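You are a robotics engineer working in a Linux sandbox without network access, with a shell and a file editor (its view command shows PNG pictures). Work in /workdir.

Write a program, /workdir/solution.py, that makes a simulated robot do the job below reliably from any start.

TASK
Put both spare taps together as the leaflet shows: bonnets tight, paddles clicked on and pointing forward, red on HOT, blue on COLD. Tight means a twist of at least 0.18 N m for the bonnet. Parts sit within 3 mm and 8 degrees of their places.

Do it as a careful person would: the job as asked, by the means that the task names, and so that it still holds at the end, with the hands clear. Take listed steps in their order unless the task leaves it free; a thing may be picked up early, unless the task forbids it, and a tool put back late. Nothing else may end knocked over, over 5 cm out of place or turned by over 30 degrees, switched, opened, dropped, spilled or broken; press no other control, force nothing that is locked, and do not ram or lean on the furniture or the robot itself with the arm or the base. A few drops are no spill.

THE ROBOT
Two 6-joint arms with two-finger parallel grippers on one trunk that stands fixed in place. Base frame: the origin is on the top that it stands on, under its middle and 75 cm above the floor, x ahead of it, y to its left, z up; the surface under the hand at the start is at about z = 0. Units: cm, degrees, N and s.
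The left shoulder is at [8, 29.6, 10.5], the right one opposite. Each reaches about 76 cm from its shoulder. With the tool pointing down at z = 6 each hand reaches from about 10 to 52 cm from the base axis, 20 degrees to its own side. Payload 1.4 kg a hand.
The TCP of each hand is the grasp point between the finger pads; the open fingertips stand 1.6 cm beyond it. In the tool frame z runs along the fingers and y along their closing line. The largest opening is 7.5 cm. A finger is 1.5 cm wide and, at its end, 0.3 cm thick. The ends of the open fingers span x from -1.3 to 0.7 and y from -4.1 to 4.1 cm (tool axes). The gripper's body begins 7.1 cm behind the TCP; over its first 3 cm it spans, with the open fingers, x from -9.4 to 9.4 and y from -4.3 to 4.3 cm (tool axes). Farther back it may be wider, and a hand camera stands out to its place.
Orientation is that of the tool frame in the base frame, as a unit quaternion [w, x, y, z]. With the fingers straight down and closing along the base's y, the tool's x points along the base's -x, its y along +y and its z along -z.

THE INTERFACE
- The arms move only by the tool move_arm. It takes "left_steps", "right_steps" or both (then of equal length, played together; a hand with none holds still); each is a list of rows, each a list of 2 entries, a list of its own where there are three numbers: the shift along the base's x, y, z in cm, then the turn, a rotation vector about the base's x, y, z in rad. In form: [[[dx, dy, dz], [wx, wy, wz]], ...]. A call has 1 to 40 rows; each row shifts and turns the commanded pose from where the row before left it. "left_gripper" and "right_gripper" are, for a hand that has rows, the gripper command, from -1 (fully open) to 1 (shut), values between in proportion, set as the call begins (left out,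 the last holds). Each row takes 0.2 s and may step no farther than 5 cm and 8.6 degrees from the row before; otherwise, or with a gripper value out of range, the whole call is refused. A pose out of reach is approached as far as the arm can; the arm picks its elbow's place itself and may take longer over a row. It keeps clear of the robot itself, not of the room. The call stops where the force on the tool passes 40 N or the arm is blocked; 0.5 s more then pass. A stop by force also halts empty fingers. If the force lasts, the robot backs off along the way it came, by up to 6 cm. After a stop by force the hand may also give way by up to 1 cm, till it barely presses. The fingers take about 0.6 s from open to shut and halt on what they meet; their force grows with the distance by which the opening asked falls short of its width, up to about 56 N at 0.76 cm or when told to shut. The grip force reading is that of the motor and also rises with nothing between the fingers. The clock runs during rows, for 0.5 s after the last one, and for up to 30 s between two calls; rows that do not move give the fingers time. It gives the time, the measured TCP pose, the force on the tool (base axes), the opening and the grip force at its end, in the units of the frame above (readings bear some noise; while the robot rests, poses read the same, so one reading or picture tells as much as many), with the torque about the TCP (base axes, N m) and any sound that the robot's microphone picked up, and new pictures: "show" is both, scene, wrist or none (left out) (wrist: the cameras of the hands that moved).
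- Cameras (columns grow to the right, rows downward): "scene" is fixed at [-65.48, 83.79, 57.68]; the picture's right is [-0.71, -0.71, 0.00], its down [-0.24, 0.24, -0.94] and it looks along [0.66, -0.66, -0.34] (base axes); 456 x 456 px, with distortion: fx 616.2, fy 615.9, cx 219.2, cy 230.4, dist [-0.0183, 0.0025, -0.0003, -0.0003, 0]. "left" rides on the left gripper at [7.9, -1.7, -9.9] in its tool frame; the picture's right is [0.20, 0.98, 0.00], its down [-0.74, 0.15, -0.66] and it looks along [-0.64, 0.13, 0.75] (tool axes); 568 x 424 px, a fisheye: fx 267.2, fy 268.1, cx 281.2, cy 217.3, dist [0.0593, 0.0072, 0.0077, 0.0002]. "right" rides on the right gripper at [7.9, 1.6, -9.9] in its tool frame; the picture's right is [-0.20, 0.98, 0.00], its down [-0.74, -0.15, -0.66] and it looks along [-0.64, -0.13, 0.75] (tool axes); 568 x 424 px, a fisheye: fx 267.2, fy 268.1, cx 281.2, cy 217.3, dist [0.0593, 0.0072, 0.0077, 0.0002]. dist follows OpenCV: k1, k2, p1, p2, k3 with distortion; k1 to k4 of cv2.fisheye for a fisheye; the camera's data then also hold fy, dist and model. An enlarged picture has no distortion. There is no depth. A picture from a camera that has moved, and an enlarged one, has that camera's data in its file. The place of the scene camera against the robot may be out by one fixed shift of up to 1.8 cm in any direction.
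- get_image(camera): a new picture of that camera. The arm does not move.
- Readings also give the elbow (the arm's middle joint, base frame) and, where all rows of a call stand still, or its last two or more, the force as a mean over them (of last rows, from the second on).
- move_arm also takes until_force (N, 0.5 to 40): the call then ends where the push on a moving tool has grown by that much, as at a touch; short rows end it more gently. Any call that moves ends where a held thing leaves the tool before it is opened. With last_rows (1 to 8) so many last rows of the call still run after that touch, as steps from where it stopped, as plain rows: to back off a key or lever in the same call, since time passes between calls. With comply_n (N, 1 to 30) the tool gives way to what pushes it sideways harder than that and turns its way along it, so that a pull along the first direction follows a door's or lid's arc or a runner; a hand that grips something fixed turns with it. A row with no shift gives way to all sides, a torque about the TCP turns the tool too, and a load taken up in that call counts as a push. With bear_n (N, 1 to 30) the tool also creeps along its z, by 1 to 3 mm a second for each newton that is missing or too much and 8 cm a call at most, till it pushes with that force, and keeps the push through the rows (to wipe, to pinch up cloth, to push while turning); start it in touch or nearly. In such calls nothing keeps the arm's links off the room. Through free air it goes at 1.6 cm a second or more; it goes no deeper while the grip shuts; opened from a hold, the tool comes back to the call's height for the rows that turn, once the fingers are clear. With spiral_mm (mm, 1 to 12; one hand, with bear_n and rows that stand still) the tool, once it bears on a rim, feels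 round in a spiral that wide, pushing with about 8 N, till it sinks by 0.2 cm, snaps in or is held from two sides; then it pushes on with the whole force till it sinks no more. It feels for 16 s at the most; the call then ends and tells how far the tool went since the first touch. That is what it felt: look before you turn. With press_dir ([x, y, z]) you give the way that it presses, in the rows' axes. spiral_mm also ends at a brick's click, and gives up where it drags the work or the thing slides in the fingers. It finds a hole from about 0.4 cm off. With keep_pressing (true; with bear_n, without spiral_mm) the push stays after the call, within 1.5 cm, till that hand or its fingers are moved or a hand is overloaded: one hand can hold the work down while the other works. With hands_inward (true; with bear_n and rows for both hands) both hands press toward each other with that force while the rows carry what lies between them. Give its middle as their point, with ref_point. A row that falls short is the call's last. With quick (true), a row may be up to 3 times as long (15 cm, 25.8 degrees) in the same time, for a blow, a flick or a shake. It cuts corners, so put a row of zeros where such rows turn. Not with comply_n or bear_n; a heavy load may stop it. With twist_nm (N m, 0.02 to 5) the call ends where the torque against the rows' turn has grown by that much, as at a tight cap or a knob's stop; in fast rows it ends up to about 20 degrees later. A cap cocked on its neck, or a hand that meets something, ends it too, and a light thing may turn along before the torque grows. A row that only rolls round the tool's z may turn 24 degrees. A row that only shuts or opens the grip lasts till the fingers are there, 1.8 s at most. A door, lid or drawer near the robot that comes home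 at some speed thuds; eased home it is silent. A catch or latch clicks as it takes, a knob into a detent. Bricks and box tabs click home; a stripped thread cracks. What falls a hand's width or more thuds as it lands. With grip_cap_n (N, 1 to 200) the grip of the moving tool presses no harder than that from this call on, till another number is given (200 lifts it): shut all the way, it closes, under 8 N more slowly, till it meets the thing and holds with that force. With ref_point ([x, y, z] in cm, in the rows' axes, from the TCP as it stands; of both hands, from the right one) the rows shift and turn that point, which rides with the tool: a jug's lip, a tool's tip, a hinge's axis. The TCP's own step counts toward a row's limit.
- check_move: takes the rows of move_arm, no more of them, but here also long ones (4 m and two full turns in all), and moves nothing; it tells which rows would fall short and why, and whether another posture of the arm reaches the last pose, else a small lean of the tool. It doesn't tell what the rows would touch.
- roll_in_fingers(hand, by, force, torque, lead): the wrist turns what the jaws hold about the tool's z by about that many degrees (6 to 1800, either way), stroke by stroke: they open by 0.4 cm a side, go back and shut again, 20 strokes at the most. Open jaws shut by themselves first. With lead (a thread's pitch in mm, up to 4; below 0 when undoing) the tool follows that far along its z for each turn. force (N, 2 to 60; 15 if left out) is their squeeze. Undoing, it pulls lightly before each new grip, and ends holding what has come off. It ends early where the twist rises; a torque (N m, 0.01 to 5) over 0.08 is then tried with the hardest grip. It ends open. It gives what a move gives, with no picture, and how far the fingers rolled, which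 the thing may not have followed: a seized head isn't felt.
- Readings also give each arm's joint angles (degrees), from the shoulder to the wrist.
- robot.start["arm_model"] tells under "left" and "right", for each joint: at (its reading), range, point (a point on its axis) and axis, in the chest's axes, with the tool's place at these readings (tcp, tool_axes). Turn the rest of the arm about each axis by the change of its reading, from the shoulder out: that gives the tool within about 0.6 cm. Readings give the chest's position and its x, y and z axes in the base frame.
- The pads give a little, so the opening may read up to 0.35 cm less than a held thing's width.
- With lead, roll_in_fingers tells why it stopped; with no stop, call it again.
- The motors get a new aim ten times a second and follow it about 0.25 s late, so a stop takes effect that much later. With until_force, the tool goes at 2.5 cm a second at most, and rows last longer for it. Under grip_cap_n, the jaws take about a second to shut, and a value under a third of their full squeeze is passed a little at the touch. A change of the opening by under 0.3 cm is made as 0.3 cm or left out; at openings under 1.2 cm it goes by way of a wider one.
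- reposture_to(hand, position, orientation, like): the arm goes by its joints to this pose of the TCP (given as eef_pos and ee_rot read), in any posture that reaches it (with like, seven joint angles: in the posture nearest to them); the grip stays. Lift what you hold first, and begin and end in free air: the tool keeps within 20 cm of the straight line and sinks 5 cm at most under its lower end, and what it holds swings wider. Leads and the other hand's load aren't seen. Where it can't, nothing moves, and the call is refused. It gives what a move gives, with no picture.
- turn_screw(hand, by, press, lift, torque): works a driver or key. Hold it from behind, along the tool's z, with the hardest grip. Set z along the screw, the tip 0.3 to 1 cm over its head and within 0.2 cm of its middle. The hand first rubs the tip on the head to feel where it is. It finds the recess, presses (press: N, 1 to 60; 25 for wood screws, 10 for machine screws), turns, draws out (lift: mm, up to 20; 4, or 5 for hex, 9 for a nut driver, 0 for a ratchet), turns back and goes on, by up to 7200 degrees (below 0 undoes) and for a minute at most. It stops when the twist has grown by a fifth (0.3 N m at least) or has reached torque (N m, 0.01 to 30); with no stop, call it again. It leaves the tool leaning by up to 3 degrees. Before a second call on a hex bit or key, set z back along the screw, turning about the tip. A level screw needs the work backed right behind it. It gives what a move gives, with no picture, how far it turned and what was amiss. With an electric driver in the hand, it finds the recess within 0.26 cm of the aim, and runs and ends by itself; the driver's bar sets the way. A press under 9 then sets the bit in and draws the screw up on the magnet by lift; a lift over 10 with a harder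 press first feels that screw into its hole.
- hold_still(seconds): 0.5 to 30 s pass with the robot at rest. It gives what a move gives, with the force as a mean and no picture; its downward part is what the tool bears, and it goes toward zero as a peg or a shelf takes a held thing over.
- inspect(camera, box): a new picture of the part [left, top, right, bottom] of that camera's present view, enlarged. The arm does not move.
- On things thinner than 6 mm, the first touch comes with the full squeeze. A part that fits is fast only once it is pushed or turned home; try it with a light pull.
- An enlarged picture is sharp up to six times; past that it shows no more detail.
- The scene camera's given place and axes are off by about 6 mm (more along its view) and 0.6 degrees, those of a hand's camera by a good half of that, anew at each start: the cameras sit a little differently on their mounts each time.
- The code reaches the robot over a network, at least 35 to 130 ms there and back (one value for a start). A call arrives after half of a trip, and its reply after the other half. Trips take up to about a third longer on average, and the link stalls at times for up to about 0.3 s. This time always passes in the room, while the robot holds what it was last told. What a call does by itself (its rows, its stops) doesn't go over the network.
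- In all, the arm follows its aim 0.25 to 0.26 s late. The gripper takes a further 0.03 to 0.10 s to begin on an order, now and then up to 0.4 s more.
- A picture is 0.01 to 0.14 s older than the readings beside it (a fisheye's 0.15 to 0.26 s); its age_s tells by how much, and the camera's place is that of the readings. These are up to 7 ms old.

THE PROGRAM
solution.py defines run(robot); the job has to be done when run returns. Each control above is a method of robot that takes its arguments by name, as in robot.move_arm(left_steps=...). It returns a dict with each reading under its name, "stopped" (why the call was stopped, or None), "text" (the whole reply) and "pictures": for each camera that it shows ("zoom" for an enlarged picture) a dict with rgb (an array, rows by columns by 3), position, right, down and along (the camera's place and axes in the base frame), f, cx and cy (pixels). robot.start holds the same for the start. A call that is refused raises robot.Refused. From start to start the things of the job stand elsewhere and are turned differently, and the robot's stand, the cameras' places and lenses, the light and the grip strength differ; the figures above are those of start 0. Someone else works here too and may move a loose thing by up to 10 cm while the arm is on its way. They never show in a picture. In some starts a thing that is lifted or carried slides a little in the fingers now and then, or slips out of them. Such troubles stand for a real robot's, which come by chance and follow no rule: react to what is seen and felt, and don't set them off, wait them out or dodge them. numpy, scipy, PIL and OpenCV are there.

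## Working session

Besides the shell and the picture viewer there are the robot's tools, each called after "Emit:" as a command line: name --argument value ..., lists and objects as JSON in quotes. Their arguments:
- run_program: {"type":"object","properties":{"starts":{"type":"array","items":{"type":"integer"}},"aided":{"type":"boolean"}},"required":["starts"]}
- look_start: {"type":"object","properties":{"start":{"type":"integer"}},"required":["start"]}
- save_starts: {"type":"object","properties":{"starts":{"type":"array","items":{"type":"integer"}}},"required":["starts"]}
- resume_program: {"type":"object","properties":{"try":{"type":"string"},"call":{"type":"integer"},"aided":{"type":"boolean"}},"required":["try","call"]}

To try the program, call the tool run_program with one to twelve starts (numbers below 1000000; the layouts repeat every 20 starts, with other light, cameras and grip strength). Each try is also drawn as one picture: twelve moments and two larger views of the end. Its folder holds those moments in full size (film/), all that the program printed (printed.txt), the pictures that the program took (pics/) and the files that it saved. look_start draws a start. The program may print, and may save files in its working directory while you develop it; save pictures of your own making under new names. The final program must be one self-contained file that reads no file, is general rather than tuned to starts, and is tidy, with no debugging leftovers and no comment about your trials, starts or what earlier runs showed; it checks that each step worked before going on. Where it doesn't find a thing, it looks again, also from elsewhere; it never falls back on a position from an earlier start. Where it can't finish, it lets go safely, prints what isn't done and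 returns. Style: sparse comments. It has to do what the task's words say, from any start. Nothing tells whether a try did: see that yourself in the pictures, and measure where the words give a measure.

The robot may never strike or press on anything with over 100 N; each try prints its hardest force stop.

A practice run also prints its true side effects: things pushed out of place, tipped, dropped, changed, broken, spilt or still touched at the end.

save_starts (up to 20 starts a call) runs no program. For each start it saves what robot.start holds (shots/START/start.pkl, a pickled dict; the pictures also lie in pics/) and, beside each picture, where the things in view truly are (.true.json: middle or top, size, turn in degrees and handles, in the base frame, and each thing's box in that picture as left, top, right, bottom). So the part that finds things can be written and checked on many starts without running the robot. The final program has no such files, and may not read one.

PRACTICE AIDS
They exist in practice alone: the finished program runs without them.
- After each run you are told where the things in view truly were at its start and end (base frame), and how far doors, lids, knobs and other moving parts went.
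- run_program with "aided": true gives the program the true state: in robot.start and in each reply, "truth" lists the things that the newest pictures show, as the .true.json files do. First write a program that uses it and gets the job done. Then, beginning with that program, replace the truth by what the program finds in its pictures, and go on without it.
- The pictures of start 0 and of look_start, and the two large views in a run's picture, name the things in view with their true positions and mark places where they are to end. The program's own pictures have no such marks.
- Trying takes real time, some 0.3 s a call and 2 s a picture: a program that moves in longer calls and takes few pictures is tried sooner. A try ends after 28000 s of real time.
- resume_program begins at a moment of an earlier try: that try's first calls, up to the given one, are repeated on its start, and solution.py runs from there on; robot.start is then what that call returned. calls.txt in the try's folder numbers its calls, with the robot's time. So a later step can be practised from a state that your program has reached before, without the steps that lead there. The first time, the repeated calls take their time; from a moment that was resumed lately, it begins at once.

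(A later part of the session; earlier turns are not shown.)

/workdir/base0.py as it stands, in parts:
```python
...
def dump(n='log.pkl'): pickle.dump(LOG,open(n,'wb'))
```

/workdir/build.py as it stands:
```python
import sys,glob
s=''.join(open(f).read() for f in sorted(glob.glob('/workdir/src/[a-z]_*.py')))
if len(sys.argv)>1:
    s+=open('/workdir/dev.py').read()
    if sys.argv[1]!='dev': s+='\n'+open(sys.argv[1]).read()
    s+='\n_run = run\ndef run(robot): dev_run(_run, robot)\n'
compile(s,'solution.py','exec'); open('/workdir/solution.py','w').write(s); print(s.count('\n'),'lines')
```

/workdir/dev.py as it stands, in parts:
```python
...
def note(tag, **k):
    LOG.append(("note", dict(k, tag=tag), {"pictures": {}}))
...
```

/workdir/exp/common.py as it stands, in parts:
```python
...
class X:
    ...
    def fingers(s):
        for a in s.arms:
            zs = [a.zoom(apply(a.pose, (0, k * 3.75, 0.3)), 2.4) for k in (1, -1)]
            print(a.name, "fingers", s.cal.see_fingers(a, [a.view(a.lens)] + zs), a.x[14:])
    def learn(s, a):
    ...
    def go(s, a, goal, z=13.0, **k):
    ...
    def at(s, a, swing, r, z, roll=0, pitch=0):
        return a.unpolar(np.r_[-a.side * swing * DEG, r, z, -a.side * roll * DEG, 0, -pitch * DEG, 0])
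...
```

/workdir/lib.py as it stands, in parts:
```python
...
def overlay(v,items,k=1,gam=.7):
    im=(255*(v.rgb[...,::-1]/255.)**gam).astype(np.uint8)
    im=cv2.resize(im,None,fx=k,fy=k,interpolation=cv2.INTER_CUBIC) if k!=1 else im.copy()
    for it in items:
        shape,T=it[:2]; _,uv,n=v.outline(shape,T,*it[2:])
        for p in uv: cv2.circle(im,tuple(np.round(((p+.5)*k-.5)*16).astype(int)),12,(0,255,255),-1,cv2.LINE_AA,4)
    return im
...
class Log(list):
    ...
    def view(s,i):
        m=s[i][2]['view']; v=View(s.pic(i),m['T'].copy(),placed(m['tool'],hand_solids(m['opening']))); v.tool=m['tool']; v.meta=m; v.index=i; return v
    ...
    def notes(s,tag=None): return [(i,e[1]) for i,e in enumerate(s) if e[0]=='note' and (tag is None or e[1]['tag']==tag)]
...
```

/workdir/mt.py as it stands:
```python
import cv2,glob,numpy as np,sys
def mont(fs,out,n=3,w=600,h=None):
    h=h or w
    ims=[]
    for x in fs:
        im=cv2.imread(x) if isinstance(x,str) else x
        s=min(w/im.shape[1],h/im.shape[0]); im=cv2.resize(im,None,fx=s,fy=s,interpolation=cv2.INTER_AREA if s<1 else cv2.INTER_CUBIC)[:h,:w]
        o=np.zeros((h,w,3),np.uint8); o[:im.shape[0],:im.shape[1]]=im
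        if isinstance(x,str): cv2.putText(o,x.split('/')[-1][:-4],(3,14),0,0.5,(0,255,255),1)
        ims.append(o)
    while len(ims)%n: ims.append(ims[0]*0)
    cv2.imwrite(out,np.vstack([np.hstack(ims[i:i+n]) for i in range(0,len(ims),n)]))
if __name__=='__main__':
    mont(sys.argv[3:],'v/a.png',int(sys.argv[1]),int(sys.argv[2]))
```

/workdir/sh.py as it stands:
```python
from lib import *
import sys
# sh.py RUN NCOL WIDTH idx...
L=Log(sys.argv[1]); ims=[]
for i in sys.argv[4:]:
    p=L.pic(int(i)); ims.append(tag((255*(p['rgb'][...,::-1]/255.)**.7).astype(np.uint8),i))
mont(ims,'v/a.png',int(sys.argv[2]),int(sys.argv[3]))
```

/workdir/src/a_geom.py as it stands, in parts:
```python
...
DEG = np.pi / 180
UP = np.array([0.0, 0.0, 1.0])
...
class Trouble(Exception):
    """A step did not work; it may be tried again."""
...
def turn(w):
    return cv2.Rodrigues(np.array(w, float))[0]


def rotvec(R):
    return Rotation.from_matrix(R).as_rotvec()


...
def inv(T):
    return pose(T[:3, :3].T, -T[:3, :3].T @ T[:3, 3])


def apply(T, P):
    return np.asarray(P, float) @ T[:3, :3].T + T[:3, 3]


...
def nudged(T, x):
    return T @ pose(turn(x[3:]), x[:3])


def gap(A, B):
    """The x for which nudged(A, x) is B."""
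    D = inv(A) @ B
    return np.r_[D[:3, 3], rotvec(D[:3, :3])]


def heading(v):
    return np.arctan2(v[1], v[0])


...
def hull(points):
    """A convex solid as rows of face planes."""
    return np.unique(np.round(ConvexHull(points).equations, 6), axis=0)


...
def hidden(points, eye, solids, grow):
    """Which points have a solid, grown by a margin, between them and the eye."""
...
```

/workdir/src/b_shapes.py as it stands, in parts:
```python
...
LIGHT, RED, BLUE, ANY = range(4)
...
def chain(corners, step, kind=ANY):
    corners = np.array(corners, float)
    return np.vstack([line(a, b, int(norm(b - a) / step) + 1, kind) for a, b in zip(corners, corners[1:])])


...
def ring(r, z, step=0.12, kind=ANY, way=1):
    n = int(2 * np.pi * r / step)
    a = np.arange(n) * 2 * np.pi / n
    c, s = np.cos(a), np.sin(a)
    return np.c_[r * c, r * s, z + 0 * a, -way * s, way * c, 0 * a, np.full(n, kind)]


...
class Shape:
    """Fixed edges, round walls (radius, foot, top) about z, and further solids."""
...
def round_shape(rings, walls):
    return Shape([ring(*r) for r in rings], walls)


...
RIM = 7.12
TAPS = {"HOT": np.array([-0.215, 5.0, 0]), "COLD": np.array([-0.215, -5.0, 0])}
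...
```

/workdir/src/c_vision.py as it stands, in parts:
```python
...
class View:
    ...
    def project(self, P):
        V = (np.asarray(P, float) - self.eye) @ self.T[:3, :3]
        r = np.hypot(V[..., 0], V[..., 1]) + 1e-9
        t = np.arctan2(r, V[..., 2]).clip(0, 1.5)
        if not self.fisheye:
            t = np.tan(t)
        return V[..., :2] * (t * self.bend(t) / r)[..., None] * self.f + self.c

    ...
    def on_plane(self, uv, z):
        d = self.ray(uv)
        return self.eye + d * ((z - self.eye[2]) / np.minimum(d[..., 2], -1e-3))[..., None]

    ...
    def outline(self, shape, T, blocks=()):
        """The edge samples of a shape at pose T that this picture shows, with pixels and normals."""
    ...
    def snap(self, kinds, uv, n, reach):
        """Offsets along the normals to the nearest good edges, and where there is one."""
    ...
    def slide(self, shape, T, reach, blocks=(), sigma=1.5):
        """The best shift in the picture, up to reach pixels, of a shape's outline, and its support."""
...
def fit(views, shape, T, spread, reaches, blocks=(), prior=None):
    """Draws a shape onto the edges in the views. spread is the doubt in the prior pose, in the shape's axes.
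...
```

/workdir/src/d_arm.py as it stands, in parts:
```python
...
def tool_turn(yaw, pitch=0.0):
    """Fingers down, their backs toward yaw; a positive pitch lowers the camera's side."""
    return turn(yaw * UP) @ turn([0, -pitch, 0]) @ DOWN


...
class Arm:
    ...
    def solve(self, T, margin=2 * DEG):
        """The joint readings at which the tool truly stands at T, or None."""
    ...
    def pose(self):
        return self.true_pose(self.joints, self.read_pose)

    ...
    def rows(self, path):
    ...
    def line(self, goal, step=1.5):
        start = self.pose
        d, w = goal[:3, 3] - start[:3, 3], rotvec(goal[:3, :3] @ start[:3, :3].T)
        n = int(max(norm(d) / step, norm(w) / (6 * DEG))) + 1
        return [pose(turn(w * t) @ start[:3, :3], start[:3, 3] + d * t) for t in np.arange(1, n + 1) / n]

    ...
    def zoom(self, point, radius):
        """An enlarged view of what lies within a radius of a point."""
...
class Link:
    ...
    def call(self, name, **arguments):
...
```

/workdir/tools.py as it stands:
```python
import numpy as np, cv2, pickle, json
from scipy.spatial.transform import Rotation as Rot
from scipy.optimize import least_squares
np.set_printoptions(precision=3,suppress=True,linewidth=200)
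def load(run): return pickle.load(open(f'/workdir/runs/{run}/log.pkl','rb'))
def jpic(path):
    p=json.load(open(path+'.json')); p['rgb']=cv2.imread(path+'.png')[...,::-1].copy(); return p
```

View /workdir/v/a.png

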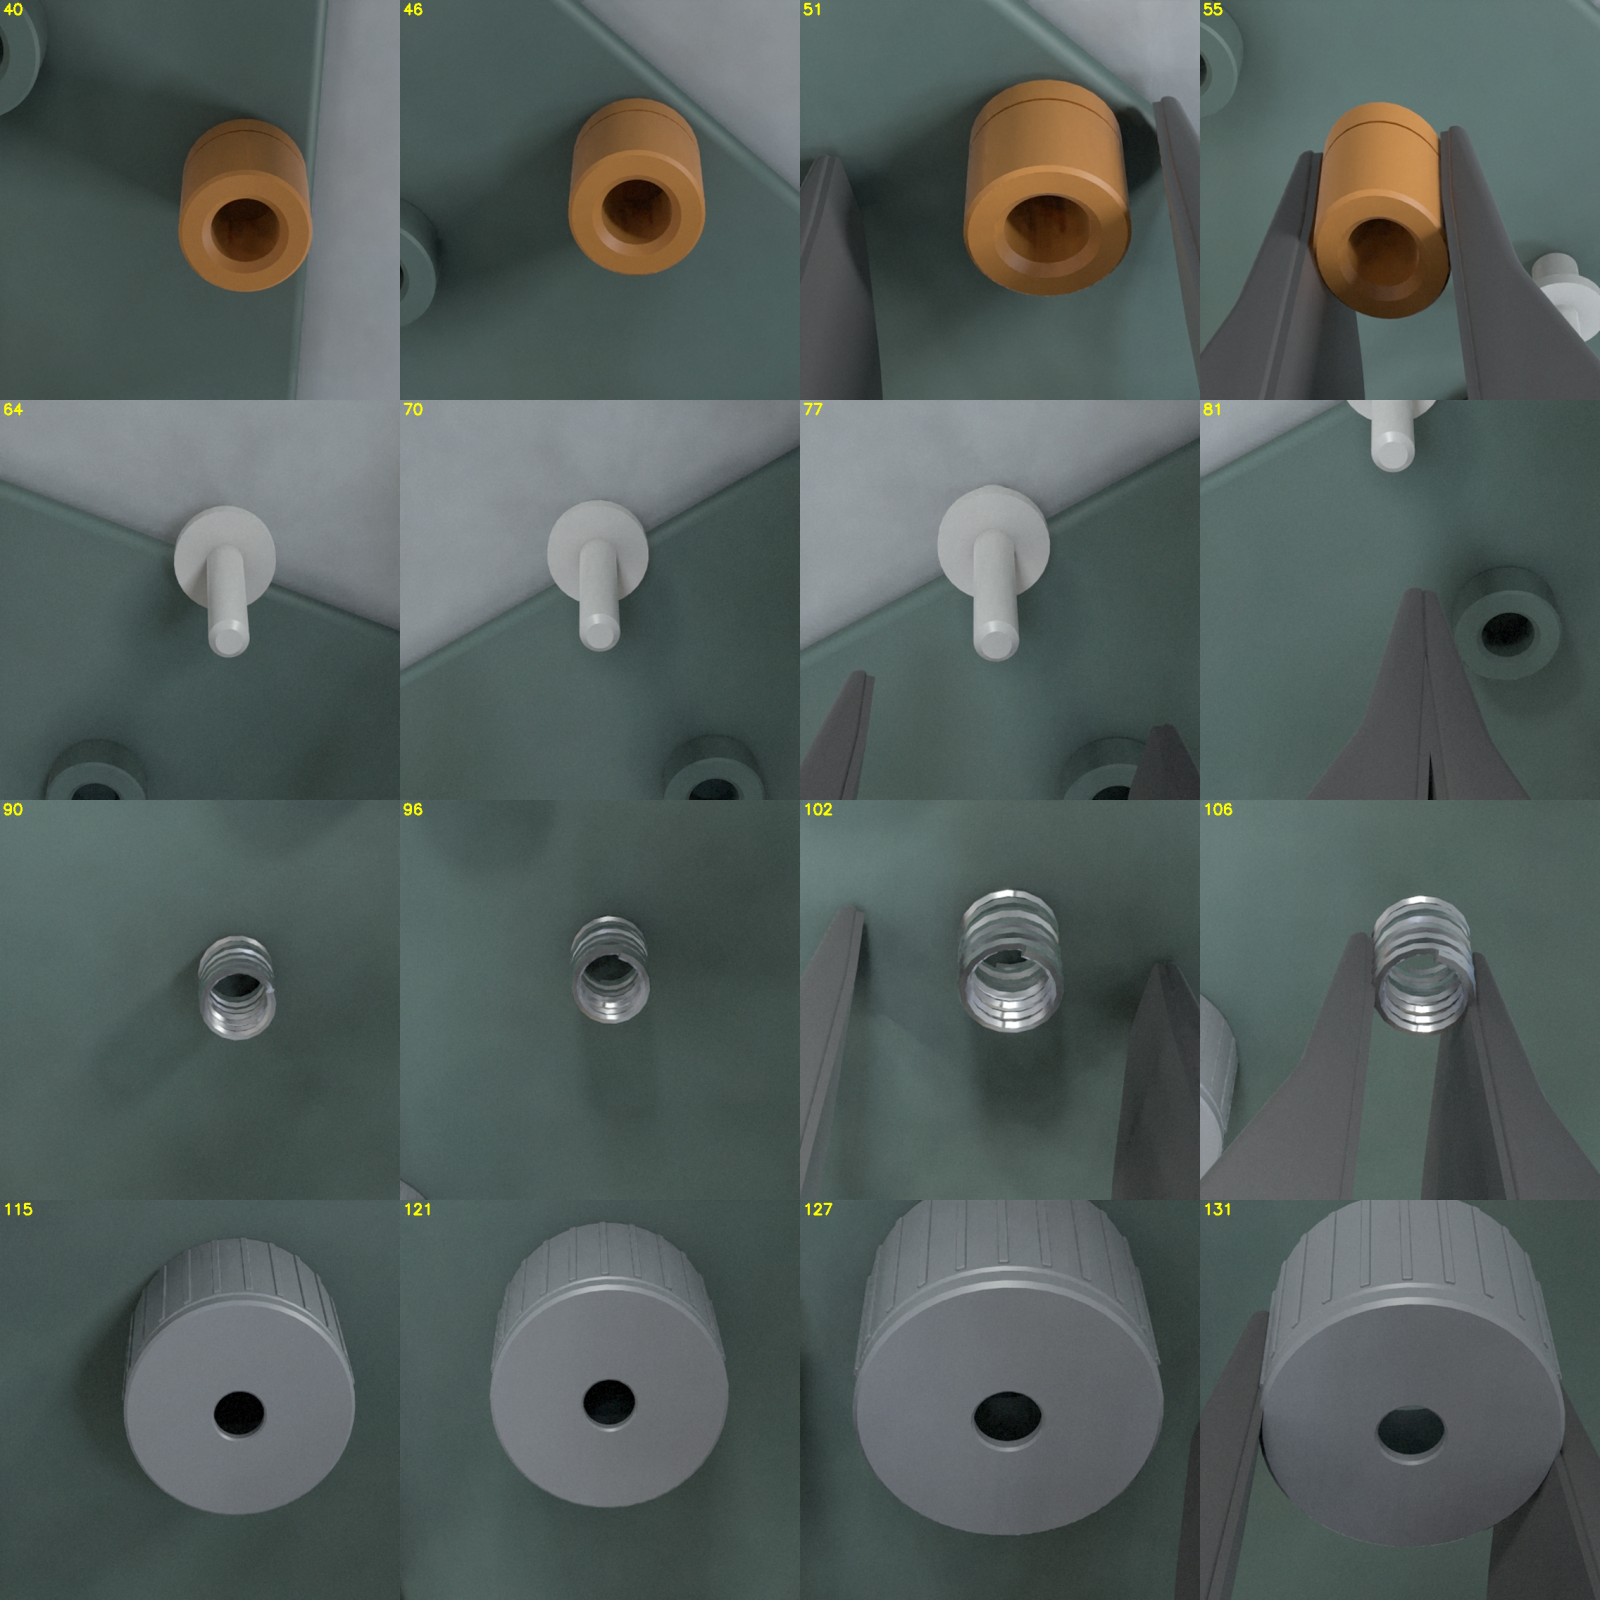

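```bash
cd /workdir; cat > mf.py <<'EOF'
from lib import *
def modelfit(make,p0,sp,views,Ts,spread,reaches=(8,6,4,3,3),blocks=None):
    p=np.array(p0,float); Ts=list(Ts); T0=list(Ts); blocks=blocks or [()]*len(views)
    for reach in reaches:
        shape=make(p); pairs=[]
        for v,T,b in zip(views,Ts,blocks):
            eye=apply(inv(T),v.eye); full=shape.all_edges(eye); edges,uv,n=v.outline(shape,T,b)
            idx=[int(np.argmin(np.abs(full[:,:6]-e[:6]).sum(1))) for e in edges]
            d,ok=v.snap(edges[:,6],uv,n,reach); pairs.append((v,eye,np.array(idx)[ok],(uv+d[:,None]*n)[ok],n[ok]))
        def res(z,raw=False):
            sh=make(z[:len(p)]); out=[]; pri=[(z[:len(p)]-p0)/sp]
            for k,(v,eye,idx,uv,n) in enumerate(pairs):
                T=nudged(Ts[k],z[len(p)+6*k:][:6]); P=sh.all_edges(eye)[idx,:3]
                out.append(((v.project(apply(T,P))-uv)*n).sum(1)); pri.append(gap(T0[k],T)/spread)
            if raw: return out
            o=np.concatenate(out)/.8; return np.r_[np.sign(o)*np.sqrt(np.log1p(o*o)),np.concatenate(pri)]
        r=least_squares(res,np.r_[p,np.zeros(6*len(views))],max_nfev=12,x_scale=np.r_[np.full(len(p),.01),np.tile([.01,.01,.01,.005,.005,.005],len(views))]); out=res(r.x,True)
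        p=r.x[:len(p)]; Ts=[nudged(T,r.x[len(p)+6*k:][:6]) for k,T in enumerate(Ts)]
    print('params',p,'median resid',np.array([np.median(np.abs(o)) for o in out]))
    for a,b in zip(T0,Ts): print('   ',b[:3,3],(b[:3,2]-UP)[:2]/DEG)
    return p,Ts
def ringn(r,z,n,kind=ANY,way=1):
    a=np.arange(n)*2*np.pi/n; c,s=np.cos(a),np.sin(a)
    return np.c_[r*c,r*s,z+0*a,-way*s,way*c,0*a,np.full(n,kind)]
def all_edges(self,eye):
    found=[self.fixed]; far=np.hypot(eye[0],eye[1])
    for r,z0,z1 in self.walls:
        for a in heading(eye)+np.array([1,-1])*np.arccos(r/far):
            x,y=r*np.cos(a),r*np.sin(a); found.append(line((x,y,z0),(x,y,z1),self.nw.get(len(found),10)))
    return np.vstack(found)
def edges(self,eye):
    f=self.all_edges(eye); return f[~hidden(f[:,:3],eye,self.solids,-0.025)]
Shape.all_edges=all_edges; Shape.edges=edges; Shape.nw={}
def locate(v,shape,T,reach=120):
    sh,s=v.slide(shape,T,reach,sigma=3); c=apply(T,(0,0,0)); T=pose(T[:3,:3],v.on_plane(v.project(c)+sh,c[2]))
    return fit([v],shape,T,[1,1,.1,.01,.01,1e-3],(10,6,4))[0]
EOF
cat > t7.py <<'EOF'
from mf import *
A,B=Log('008_start1'),Log('008_start4')
def get(kind,ia,ib,make,p0,sp):
    vs=[];Ts=[]
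    for L,ii in((A,ia),(B,ib)):
        c=[n['at'] for _,n in L.notes() if n['kind']==kind][0]
        for i in ii:
            v=L.view(i); vs.append(v); Ts.append(locate(v,make(np.array(p0)),pose(p=c)))
    print(kind); p,Ts=modelfit(make,np.array(p0),np.array(sp),vs,Ts,np.array([1,1,.1,.008,.008,1e-3]))
    return [overlay(v,[(make(p),T)]) for v,T in list(zip(vs,Ts))[2::3][:2]]
ims=[]
def cup(p): return Shape([ringn(p[0],p[1],48),ringn(p[0],p[2],48),ringn(p[0],p[3],48),ringn(p[4],p[5],48),ringn(p[6],p[5],32),ringn(p[7],p[8],28)],[(p[0],p[1],p[8])])
ims+=get('seal cup',(40,43,46,51),(40,43,46),cup,[.95,0.02,.5,1.92,.87,2.0,.62,.48,1.85],[.01,.02,.2,.1,.1,.01,.1,.1,.1])
def stem(p): return Shape([ringn(p[0],p[1],44),ringn(p[0],p[2],44),ringn(p[3],p[4],18),ringn(p[5],p[6],14),ringn(p[7],0.02,24)],[(p[0],p[1],p[2]),(p[3],p[2],p[4]),(p[7],0,p[1])])
ims+=get('valve stem',(64,67,70,77),(66,69,72,79),stem,[.85,1.0,1.25,.3,4.3,.2,4.4,.435],[.02,.2,.2,.05,.1,.1,.02,.05])
def spring(p): return Shape([ringn(p[0],p[1],32),ringn(p[0],p[2],32),ringn(p[3],p[4],26)],[(p[0],p[1],p[2])])
ims+=get('spring',(90,93,96,102),(92,95,98,104),spring,[.6,.05,1.35,.48,1.4],[.03,.1,.1,.1,.03])
def bon(p): return Shape([ringn(p[0],p[1],70),ringn(p[2],p[3],70),ringn(p[4],p[5],70),ringn(p[6],p[7],24)],[(p[0],p[1],p[8])])
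ims+=get('bonnet',(115,118,121,127),(117,120,123),bon,[1.63,0.0,1.6,2.53,1.53,2.6,.35,2.55,2.2],[.02,.02,.1,.1,.1,.02,.1,.1,.001])
mont(ims,'v/a.png',4,400)
EOF
rm -f v/a.png; time python3 t7.py
```

```text
seal cup
params [0.957 0.143 0.54  1.907 0.906 1.966 0.62  0.497 1.839] median resid [0.149 0.146 0.159 0.213 0.134 0.136 0.124]
    [ 16.977 -15.821   0.659] [ 0.61  -0.638]
    [ 17.004 -15.624   0.525] [-0.365 -0.104]
    [ 16.844 -15.547   0.562] [ 0.082 -0.53 ]
    [ 16.885 -15.43    0.555] [ 0.193 -0.372]
    [ 25.91  -23.134   0.611] [-0.375 -0.297]
    [ 25.936 -23.241   0.616] [-0.349  0.431]
    [ 25.915 -23.094   0.664] [-0.352  0.088]
valve stem
params [0.851 1.089 1.337 0.302 4.287 0.198 4.394 0.488] median resid [0.161 0.184 0.169 0.202 0.254 0.72  0.246 0.275]
    [15.462 21.789  0.174] [-1.234 -0.412]
    [15.243 21.679  0.098] [-0.145  1.436]
    [15.36  21.747  0.081] [-1.006  0.674]
    [15.36  21.673  0.103] [-1.269  0.916]
    [18.21  26.333  0.068] [-0.163 -1.601]
    [17.747 26.503  0.076] [ 0.486 -1.1  ]
    [18.018 26.337  0.119] [-0.929 -0.474]
    [17.978 26.308  0.096] [-1.068 -0.477]
spring
params [0.592 0.128 1.349 0.503 1.399] median resid [0.607 0.439 0.489 0.528 0.546 0.904 0.585 0.575]
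    [25.018 22.457  0.492] [-0.652 -0.402]
    [25.088 22.248  0.254] [ 0.043 -1.756]
    [25.193 22.47   0.316] [ 0.699 -1.042]
    [25.07  22.408  0.644] [-1.02   0.189]
    [16.057 14.294  0.441] [-0.043  0.439]
    [15.723 14.545  0.229] [-0.039 -0.842]
    [15.823 14.513  0.627] [-0.406  0.838]
    [15.684 14.416  0.559] [-0.328  0.941]
bonnet
params [ 1.644 -0.022  1.666  2.544  1.624  2.624  0.367  2.56   2.2  ] median resid [0.449 0.406 0.347 1.048 0.736 0.481 0.534]
    [29.68  16.708  0.886] [ 0.262 -1.325]
    [29.741 16.778  0.903] [-0.047  0.323]
    [29.743 16.813  0.906] [-0.327 -0.389]
    [29.948 16.772  0.588] [-0.592 -1.45 ]
    [ 29.7   -22.546   0.604] [-0.742  1.261]
    [ 29.766 -22.517   0.705] [-1.886  0.367]
    [ 29.718 -22.407   0.533] [-0.551 -0.315]
real	0m33.620s
user	0m53.130s
sys	0m0.427s
```

View /workdir/v/a.png

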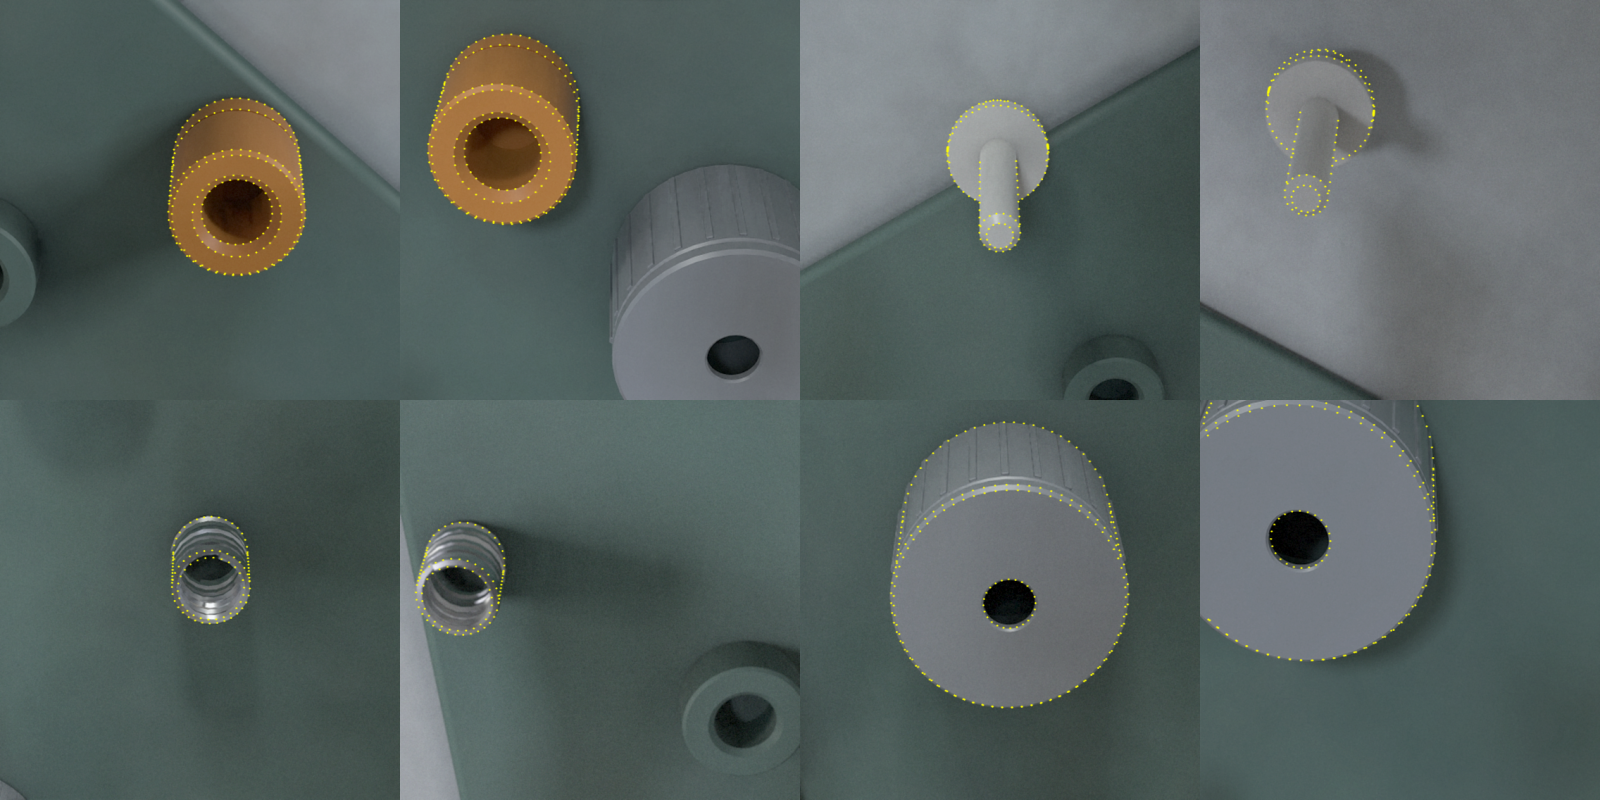

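```bash
cd /workdir; rm -f v/a.png; python3 sh.py 008_start1 4 400 140 143 146 149 152 157 160 166 7 8 27 28
```

```text
(no output)
```

View /workdir/v/a.png

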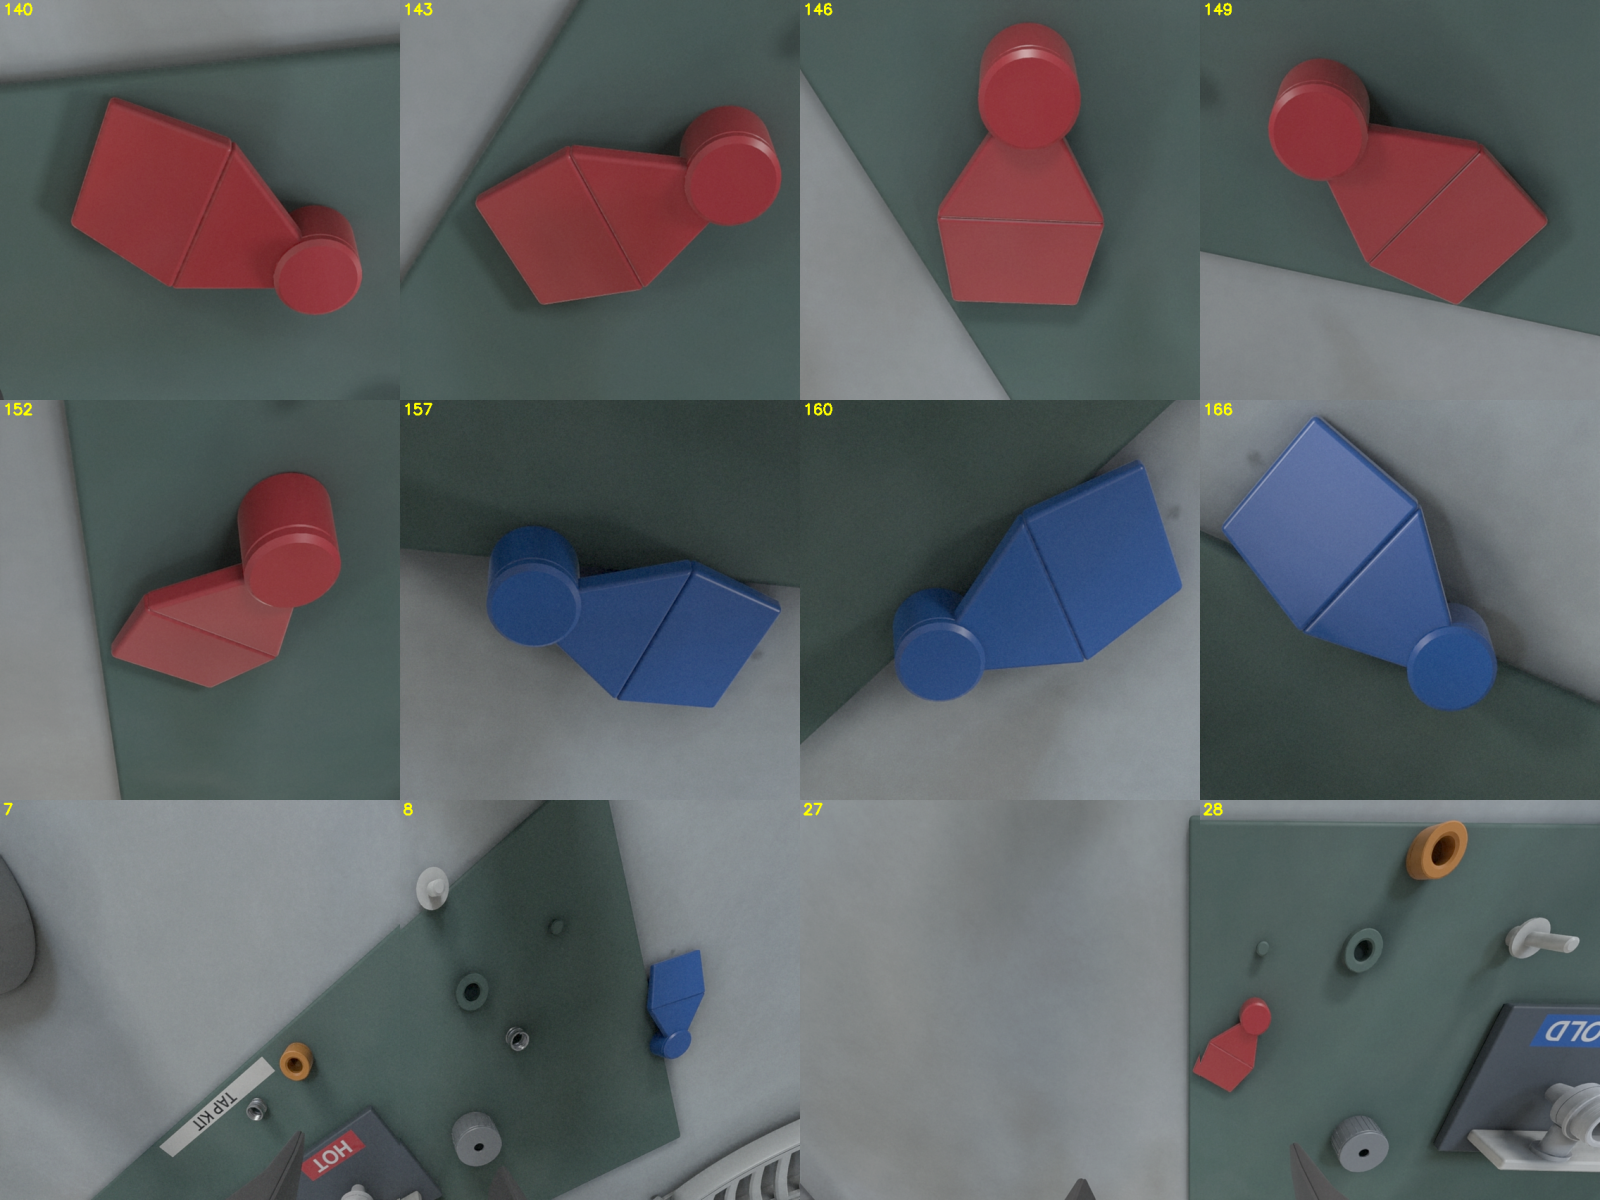

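```bash
cd /workdir; cat > t8.py <<'EOF'
from mf import *
A,B=Log('008_start1'),Log('008_start4')
def paddle(p):
    r,zb,zt,rt,H,zg, x0,w0,z0, x1,w1,z1, x2,w2,z2, t=p
    E=[ringn(r,zb,44),ringn(r,zt,44),ringn(rt,H,44)]
    top=[np.array(c) for c in ((x0,-w0,z0),(x1,-w1,z1),(x2,-w2,z2),(x2,w2,z2),(x1,w1,z1),(x0,w0,z0))]; low=[c-t*UP for c in top]
    for c in (top,low): E+=[line(a,b,16) for a,b in zip(c,c[1:])]
    E.append(line(top[1],top[4],20))
    return Shape(E,[(r,zb,zt)],[hull([c[i] for c in (top,low) for i in ii]) for ii in ((0,1,4,5),(1,2,3,4))])
p0=np.array([.85,.05,1.5,.75,1.6,1.2, .6,.6,1.3, 2.7,1.7,1.0, 5.0,1.3,.3,.25])
vs=[];Ts=[]
for L,kind,ii in ((A,'red paddle',(140,143,146,149,152)),(B,'red paddle',(143,146,149,152,155))):
    n=[n for _,n in L.notes() if n['kind']==kind][0]
    for i in ii:
        v=L.view(i); best=None
        for yaw in np.arange(0,360,6)*DEG:
            c=n['at']*[1,1,0]+.55*UP-2.1*np.array([np.cos(yaw),np.sin(yaw),0]); T=pose(turn(yaw*UP),c)
            sh,s=v.slide(paddle(p0),T,80,sigma=4)
            if best is None or s>best[0]: best=(s,yaw,pose(T[:3,:3],v.on_plane(v.project(c)+sh,c[2])))
        print(i,round(best[0],2),best[1]/DEG,n['yaw']); vs.append(v); Ts.append(best[2])
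p,Ts=modelfit(paddle,p0,np.array([.1,.1,.1,.1,.03,.1,.001]+[.3]*9),vs,Ts,np.array([1,1,.07,.01,.01,.2]),(20,14,10,6,4,3))
ims=[overlay(v,[(paddle(p),T)]) for v,T in list(zip(vs,Ts))[::2][:4]+[(vs[4],Ts[4]),(vs[9],Ts[9])]]
ims[2]=cv2.resize(bgr(A.view(127))[:284,142:426],None,fx=2,fy=2,interpolation=cv2.INTER_CUBIC)
mont(ims,'v/a.png',3,500)
EOF
rm -f v/a.png; time python3 t8.py
```

```text
140 0.85 330.0 62.0
143 0.82 330.0 62.0
146 0.83 330.0 62.0
149 0.85 330.0 62.0
152 0.8 330.0 62.0
143 0.78 96.0 -175.0
146 0.87 96.0 -175.0
149 0.88 96.0 -175.0
152 0.8 96.0 -175.0
155 0.85 96.0 -175.0
params [0.9   0.108 1.501 0.799 1.604 1.2   0.6   0.598 1.382 2.598 1.696 1.001 4.988 1.383 0.428 0.371] median resid [0.182 0.166 0.223 0.19  0.234 0.334 0.168 0.246 0.258 0.247]
    [ 24.06  -23.19    0.523] [0.609 0.597]
    [ 24.197 -23.067   0.468] [0.248 0.236]
    [ 24.321 -23.102   0.437] [0.154 0.703]
    [ 24.301 -23.174   0.375] [0.132 0.586]
    [ 24.364 -23.035   0.499] [-0.243 -0.371]
    [ 32.454 -33.592   0.635] [0.108 0.384]
    [ 32.481 -33.682   0.627] [0.078 0.343]
    [ 32.482 -33.658   0.63 ] [0.169 0.064]
    [ 32.444 -33.641   0.674] [-0.256  0.685]
    [ 32.557 -33.665   0.691] [-0.26   0.567]
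real	0m25.055s
user	0m31.824s
sys	0m0.488s
```

View /workdir/v/a.png

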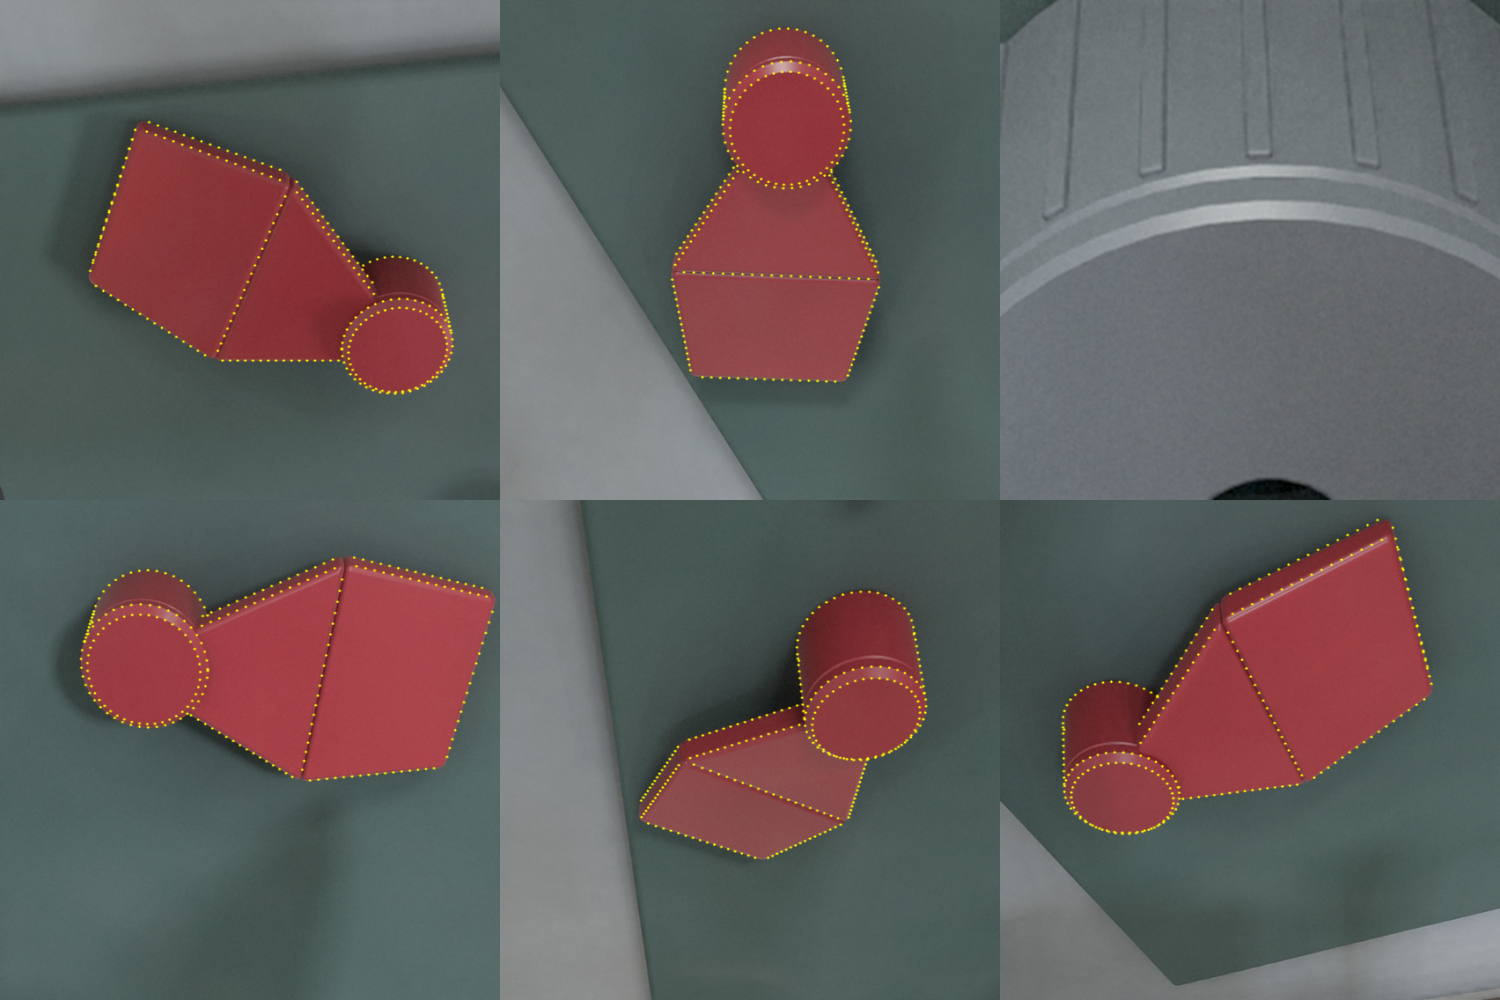

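```bash
cd /workdir; cat >> src/b_shapes.py <<'EOF'


def paddle_shape():
    top = np.array([(0.6, -0.6, 1.38), (2.6, -1.7, 1.0), (4.99, -1.385, 0.43),
                    (4.99, 1.385, 0.43), (2.6, 1.7, 1.0), (0.6, 0.6, 1.38)])
    low = top - 0.37 * UP
    edges = [ring(0.9, 0.108), ring(0.9, 1.5), ring(0.8, 1.6), chain(top, 0.14), chain(low, 0.14), chain(top[[1, 4]], 0.2)]
    return Shape(edges, [(0.9, 0.108, 1.5)], [hull(np.vstack([top[i], low[i]])) for i in ([0, 1, 4, 5], [1, 2, 3, 4])])


CUP = round_shape([(0.955, 0.143), (0.955, 0.54), (0.955, 1.907), (0.905, 1.966), (0.62, 1.966), (0.497, 1.84)],
                  [(0.955, 0.143, 1.84)])
STEM = round_shape([(0.85, 1.09), (0.85, 1.337), (0.3, 4.29), (0.2, 4.395), (0.46, 0.03)],
                   [(0.85, 1.09, 1.337), (0.3, 1.337, 4.29), (0.46, 0.03, 1.09)])
SPRING = round_shape([(0.595, 0.128), (0.595, 1.35), (0.5, 1.4)], [(0.595, 0.128, 1.35)])
BONNET = round_shape([(1.644, 0.0), (1.666, 2.544), (1.624, 2.624), (0.367, 2.56)], [(1.644, 0.0, 2.2)])
PADDLE = paddle_shape()
EOF
cat > exp/e2_.py <<'EOF'
def run(robot):
    x = X(robot); x.fingers(); a = x.arms[1]
    x.go(x.arms[0], x.at(x.arms[0], 0, 20, 14))
    for c in ((10, 21, 16.5), (45, 21, 16.5), (30, 24, 14, 40), (55, 25, 14, -45)):
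        x.go(a, x.at(a, *c)); x.learn(a)
    for name, yaw, pitch, h, fw in (("HOT", 0, 0, 4.5, 1), ("HOT", 60, 0, 4.5, 1), ("HOT", 110, 0, 3, 1), ("HOT", 50, 25, 3, 0), ("COLD", 0, 0, 3, 0), ("COLD", -60, 0, 4.5, 1), ("COLD", 40, 25, 3, 0)):
        c = apply(x.cal.holder, TAPS[name] + RIM * UP); note("tap", at=c.copy())
        R = tool_turn(yaw * DEG, pitch * DEG)
        x.go(a, pose(R, c + h * UP - fw * R[:, 0])); x.learn(a); a.zoom(c - 0.5 * UP, 2.2)
    x.go(a, x.at(a, 20, 22, 14))
    out = []
    for r in (8, 10, 12, 14, 16, 18):
        for roll in (0, 30, 60, 90, -30, -60, -90, -110):
            for pitch in (0, -20, 15):
                top = x.at(a, 20, 22, 8, roll, pitch); low = x.at(a, 20, r, 2, roll, pitch)
                try:
                    path = [top, x.at(a, 20, r, 8, roll, pitch), low]; rows = []; before = a.read_pose
                    for T in path:
                        q = a.solve(T, 0)
                        if q is None: raise Trouble("ik")
                        after = a.chain(q)[0]; rows.append([(after[:3, 3] - before[:3, 3]).tolist(), rotvec(after[:3, :3] @ before[:3, :3].T).tolist()]); before = after
                    t = x.link.call("check_move", right_steps=rows)
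                    out.append((r, roll, pitch, {k: v for k, v in t.items() if k != "pictures"}))
                except Trouble as e: out.append((r, roll, pitch, str(e)))
    pickle.dump(out, open("check.pkl", "wb"))
    print(out[0], out[-1])
EOF
cat exp/common.py exp/e2_.py > exp/cur.py; python3 build.py exp/cur.py
```

```text
829 lines
```

Emit:
run_program --starts '[24]' --aided true

```text
start 24: the program ran to its end; ended at 57 s after 168 calls; force stops 0; side effects: none; picture: runs/009_start24/film.png
truly, at the start (base frame, cm): seal cup middle [18.0, 3.0, 1.5], turned 77.0 degrees; valve stem middle [18.3, 25.9, 2.2], turned 88.0 degrees; spring middle [16.9, 14.2, 1.2], turned -64.0 degrees; seal cup middle [25.9, -23.4, 1.5], turned 179.0 degrees; valve stem middle [19.3, -14.5, 2.7], turned 178.0 degrees; spring middle [22.0, -29.0, 1.2], turned -23.0 degrees; bonnet middle [30.9, 9.9, 1.8], turned -85.0 degrees; red paddle middle [32.0, -32.1, 1.3], turned -175.0 degrees; bonnet middle [30.0, -23.0, 1.8], turned -90.0 degrees; blue paddle middle [29.7, 21.7, 1.2], turned -113.0 degrees; leaflet middle [55.6, -30.6, 13.3], turned -99.0 degrees; blue cold water paddle middle [45.0, 24.8, 20.0], turned to -0.0 degrees (shut 0.0, open 20.0); drip tray grille middle [48.2, 30.2, 2.8], turned -92.0 degrees; drip tray middle [48.2, 30.2, 1.9], turned -92.0 degrees; tap holder middle [28.5, -8.0, 3.8], turned -90.0 degrees; tap kit board middle [28.5, -8.0, 0.7], turned -90.0 degrees
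truly, at the end (base frame, cm): seal cup middle [18.0, 3.0, 1.5], turned 77.0 degrees; valve stem middle [18.3, 25.9, 2.2], turned 88.0 degrees; spring middle [16.9, 14.2, 1.2], turned -64.0 degrees; seal cup middle [25.9, -23.4, 1.5], turned 179.0 degrees; valve stem middle [19.3, -14.5, 2.7], turned 178.0 degrees; spring middle [22.0, -29.0, 1.2], turned -23.0 degrees; bonnet middle [30.9, 9.9, 1.8], turned -85.0 degrees; red paddle middle [32.0, -32.1, 1.3], turned -175.0 degrees; bonnet middle [30.0, -23.0, 1.8], turned -90.0 degrees; blue paddle middle [29.7, 21.7, 1.2], turned -113.0 degrees; tap holder middle [28.5, -8.0, 3.8], turned -90.0 degrees; tap kit board middle [28.5, -8.0, 0.7], turned -90.0 degrees; blue cold water paddle middle [45.0, 24.8, 20.0], turned to -0.0 degrees (shut 0.0, open 20.0); red hot water paddle middle [45.4, 35.1, 20.0], turned to -0.0 degrees (shut 0.0, open 20.0); drip tray grille middle [48.2, 30.2, 2.8], turned -92.0 degrees; drip tray middle [48.2, 30.2, 1.9], turned -92.0 degrees
truly, parts that move: blue cold water paddle turns from 0 (shut) to 20 (open) degrees: -0 at the start, -0 to -0 on the way, -0 at the end; red hot water paddle turns from 0 (shut) to 20 (open) degrees: -0 at the start, -0 to -0 on the way, -0 at the end
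, 2.9]}, {'name': 'drip tray', 'centre': [48.2, 30.2, 1.9], 'size': [22.7, 7.4, 2.3], 'yaw': -92.0, 'tilt': 0, 'foot_top_z': [0.7, 3.0]}]}) (18, -110, 15, {'stopped': None, 'text': 'every row is in reach', 'every row is in reach': '', 'truth': [{'name': 'seal cup', 'centre': [18.0, 3.0, 1.5], 'size': [1.9, 1.9, 2.0], 'yaw': 77.0, 'tilt': 0, 'foot_top_z': [0.5, 2.5]}, {'name': 'valve stem', 'centre': [18.3, 25.9, 2.2], 'size': [1.7, 1.7, 4.4], 'yaw': 88.0, 'tilt': 0, 'foot_top_z': [0.0, 4.4]}, {'name': 'spring', 'centre': [16.9, 14.2, 1.2], 'size': [1.2, 1.2, 1.4], 'yaw': -64.0, 'tilt': 0, 'foot_top_z': [0.5, 1.9]}, {'name': 'seal cup', 'centre': [25.9, -23.4, 1.5], 'size': [1.9, 1.9, 2.0], 'yaw': 179.0, 'tilt': 0, 'foot_top_z': [0.5, 2.5]}, {'name': 'valve stem', 'centre': [19.3, -14.5, 2.7], 'size': [1.7, 1.7, 4.4], 'yaw': 178.0, 'tilt': 0, 'foot_top_z': [0.5, 4.9]}, {'name': 'spring', 'centre': [22.0, -29.0, 1.2], 'size': [1.2, 1.2, 1.4], 'yaw': -23.0, 'tilt': 0, 'foot_top_z': [0.5, 1.9]}, {'name': 'bonnet', 'centre': [30.9, 9.9, 1.8], 'size': [3.3, 3.3, 2.6], 'yaw': -85.0, 'tilt': 0, 'foot_top_z': [0.5, 3.1]}, {'name': 'red paddle', 'centre': [32.0, -32.1, 1.3], 'size': [3.4, 5.9, 1.6], 'yaw': -175.0, 'tilt': 0, 'foot_top_z': [0.5, 2.1]}, {'name': 'bonnet', 'centre': [30.0, -23.0, 1.8], 'size': [3.3, 3.3, 2.6], 'yaw': -90.0, 'tilt': 0, 'foot_top_z': [0.5, 3.1]}, {'name': 'blue paddle', 'centre': [29.7, 21.7, 1.2], 'size': [3.4, 5.9, 1.6], 'yaw': -113.0, 'tilt': 7, 'foot_top_z': [0.0, 2.3]}, {'name': 'tap holder', 'centre': [28.5, -8.0, 3.8], 'size': [20.0, 10.0, 6.6], 'yaw': -90.0, 'tilt': 0, 'foot_top_z': [0.5, 7.1]}, {'name': 'tap kit board', 'centre': [28.5, -8.0, 0.7], 'size': [58.0, 25.0, 1.4], 'yaw': -90.0, 'tilt': 0, 'foot_top_z': [0.0, 1.4]}, {'name': 'blue cold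 water paddle', 'centre': [45.0, 24.8, 20.0], 'handles': [[43.3, 24.8, 19.8]], 'moves': 'turns', 'axis': [-0.04, -1.0, 0.0], 'pivot': [48.0, 24.7, 20.8], 'now': -0.0, 'shut_open': [0.0, 20.0]}, {'name': 'red hot water paddle', 'centre': [45.4, 35.1, 20.0], 'handles': [[43.7, 35.1, 19.8]], 'moves': 'turns', 'axis': [-0.04, -1.0, 0.0], 'pivot': [48.4, 34.9, 20.8], 'now': -0.0, 'shut_open': [0.0, 20.0]}, {'name': 'drip tray grille', 'centre': [48.2, 30.2, 2.8], 'size': [21.7, 6.4, 0.4], 'yaw': -92.0, 'tilt': 0, 'foot_top_z': [2.6, 2.9]}, {'name': 'drip tray', 'centre': [48.2, 30.2, 1.9], 'size': [22.7, 7.4, 2.3], 'yaw': -92.0, 'tilt': 0, 'foot_top_z': [0.7, 3.0]}]})
real 163 cpu 5 calls 176
```

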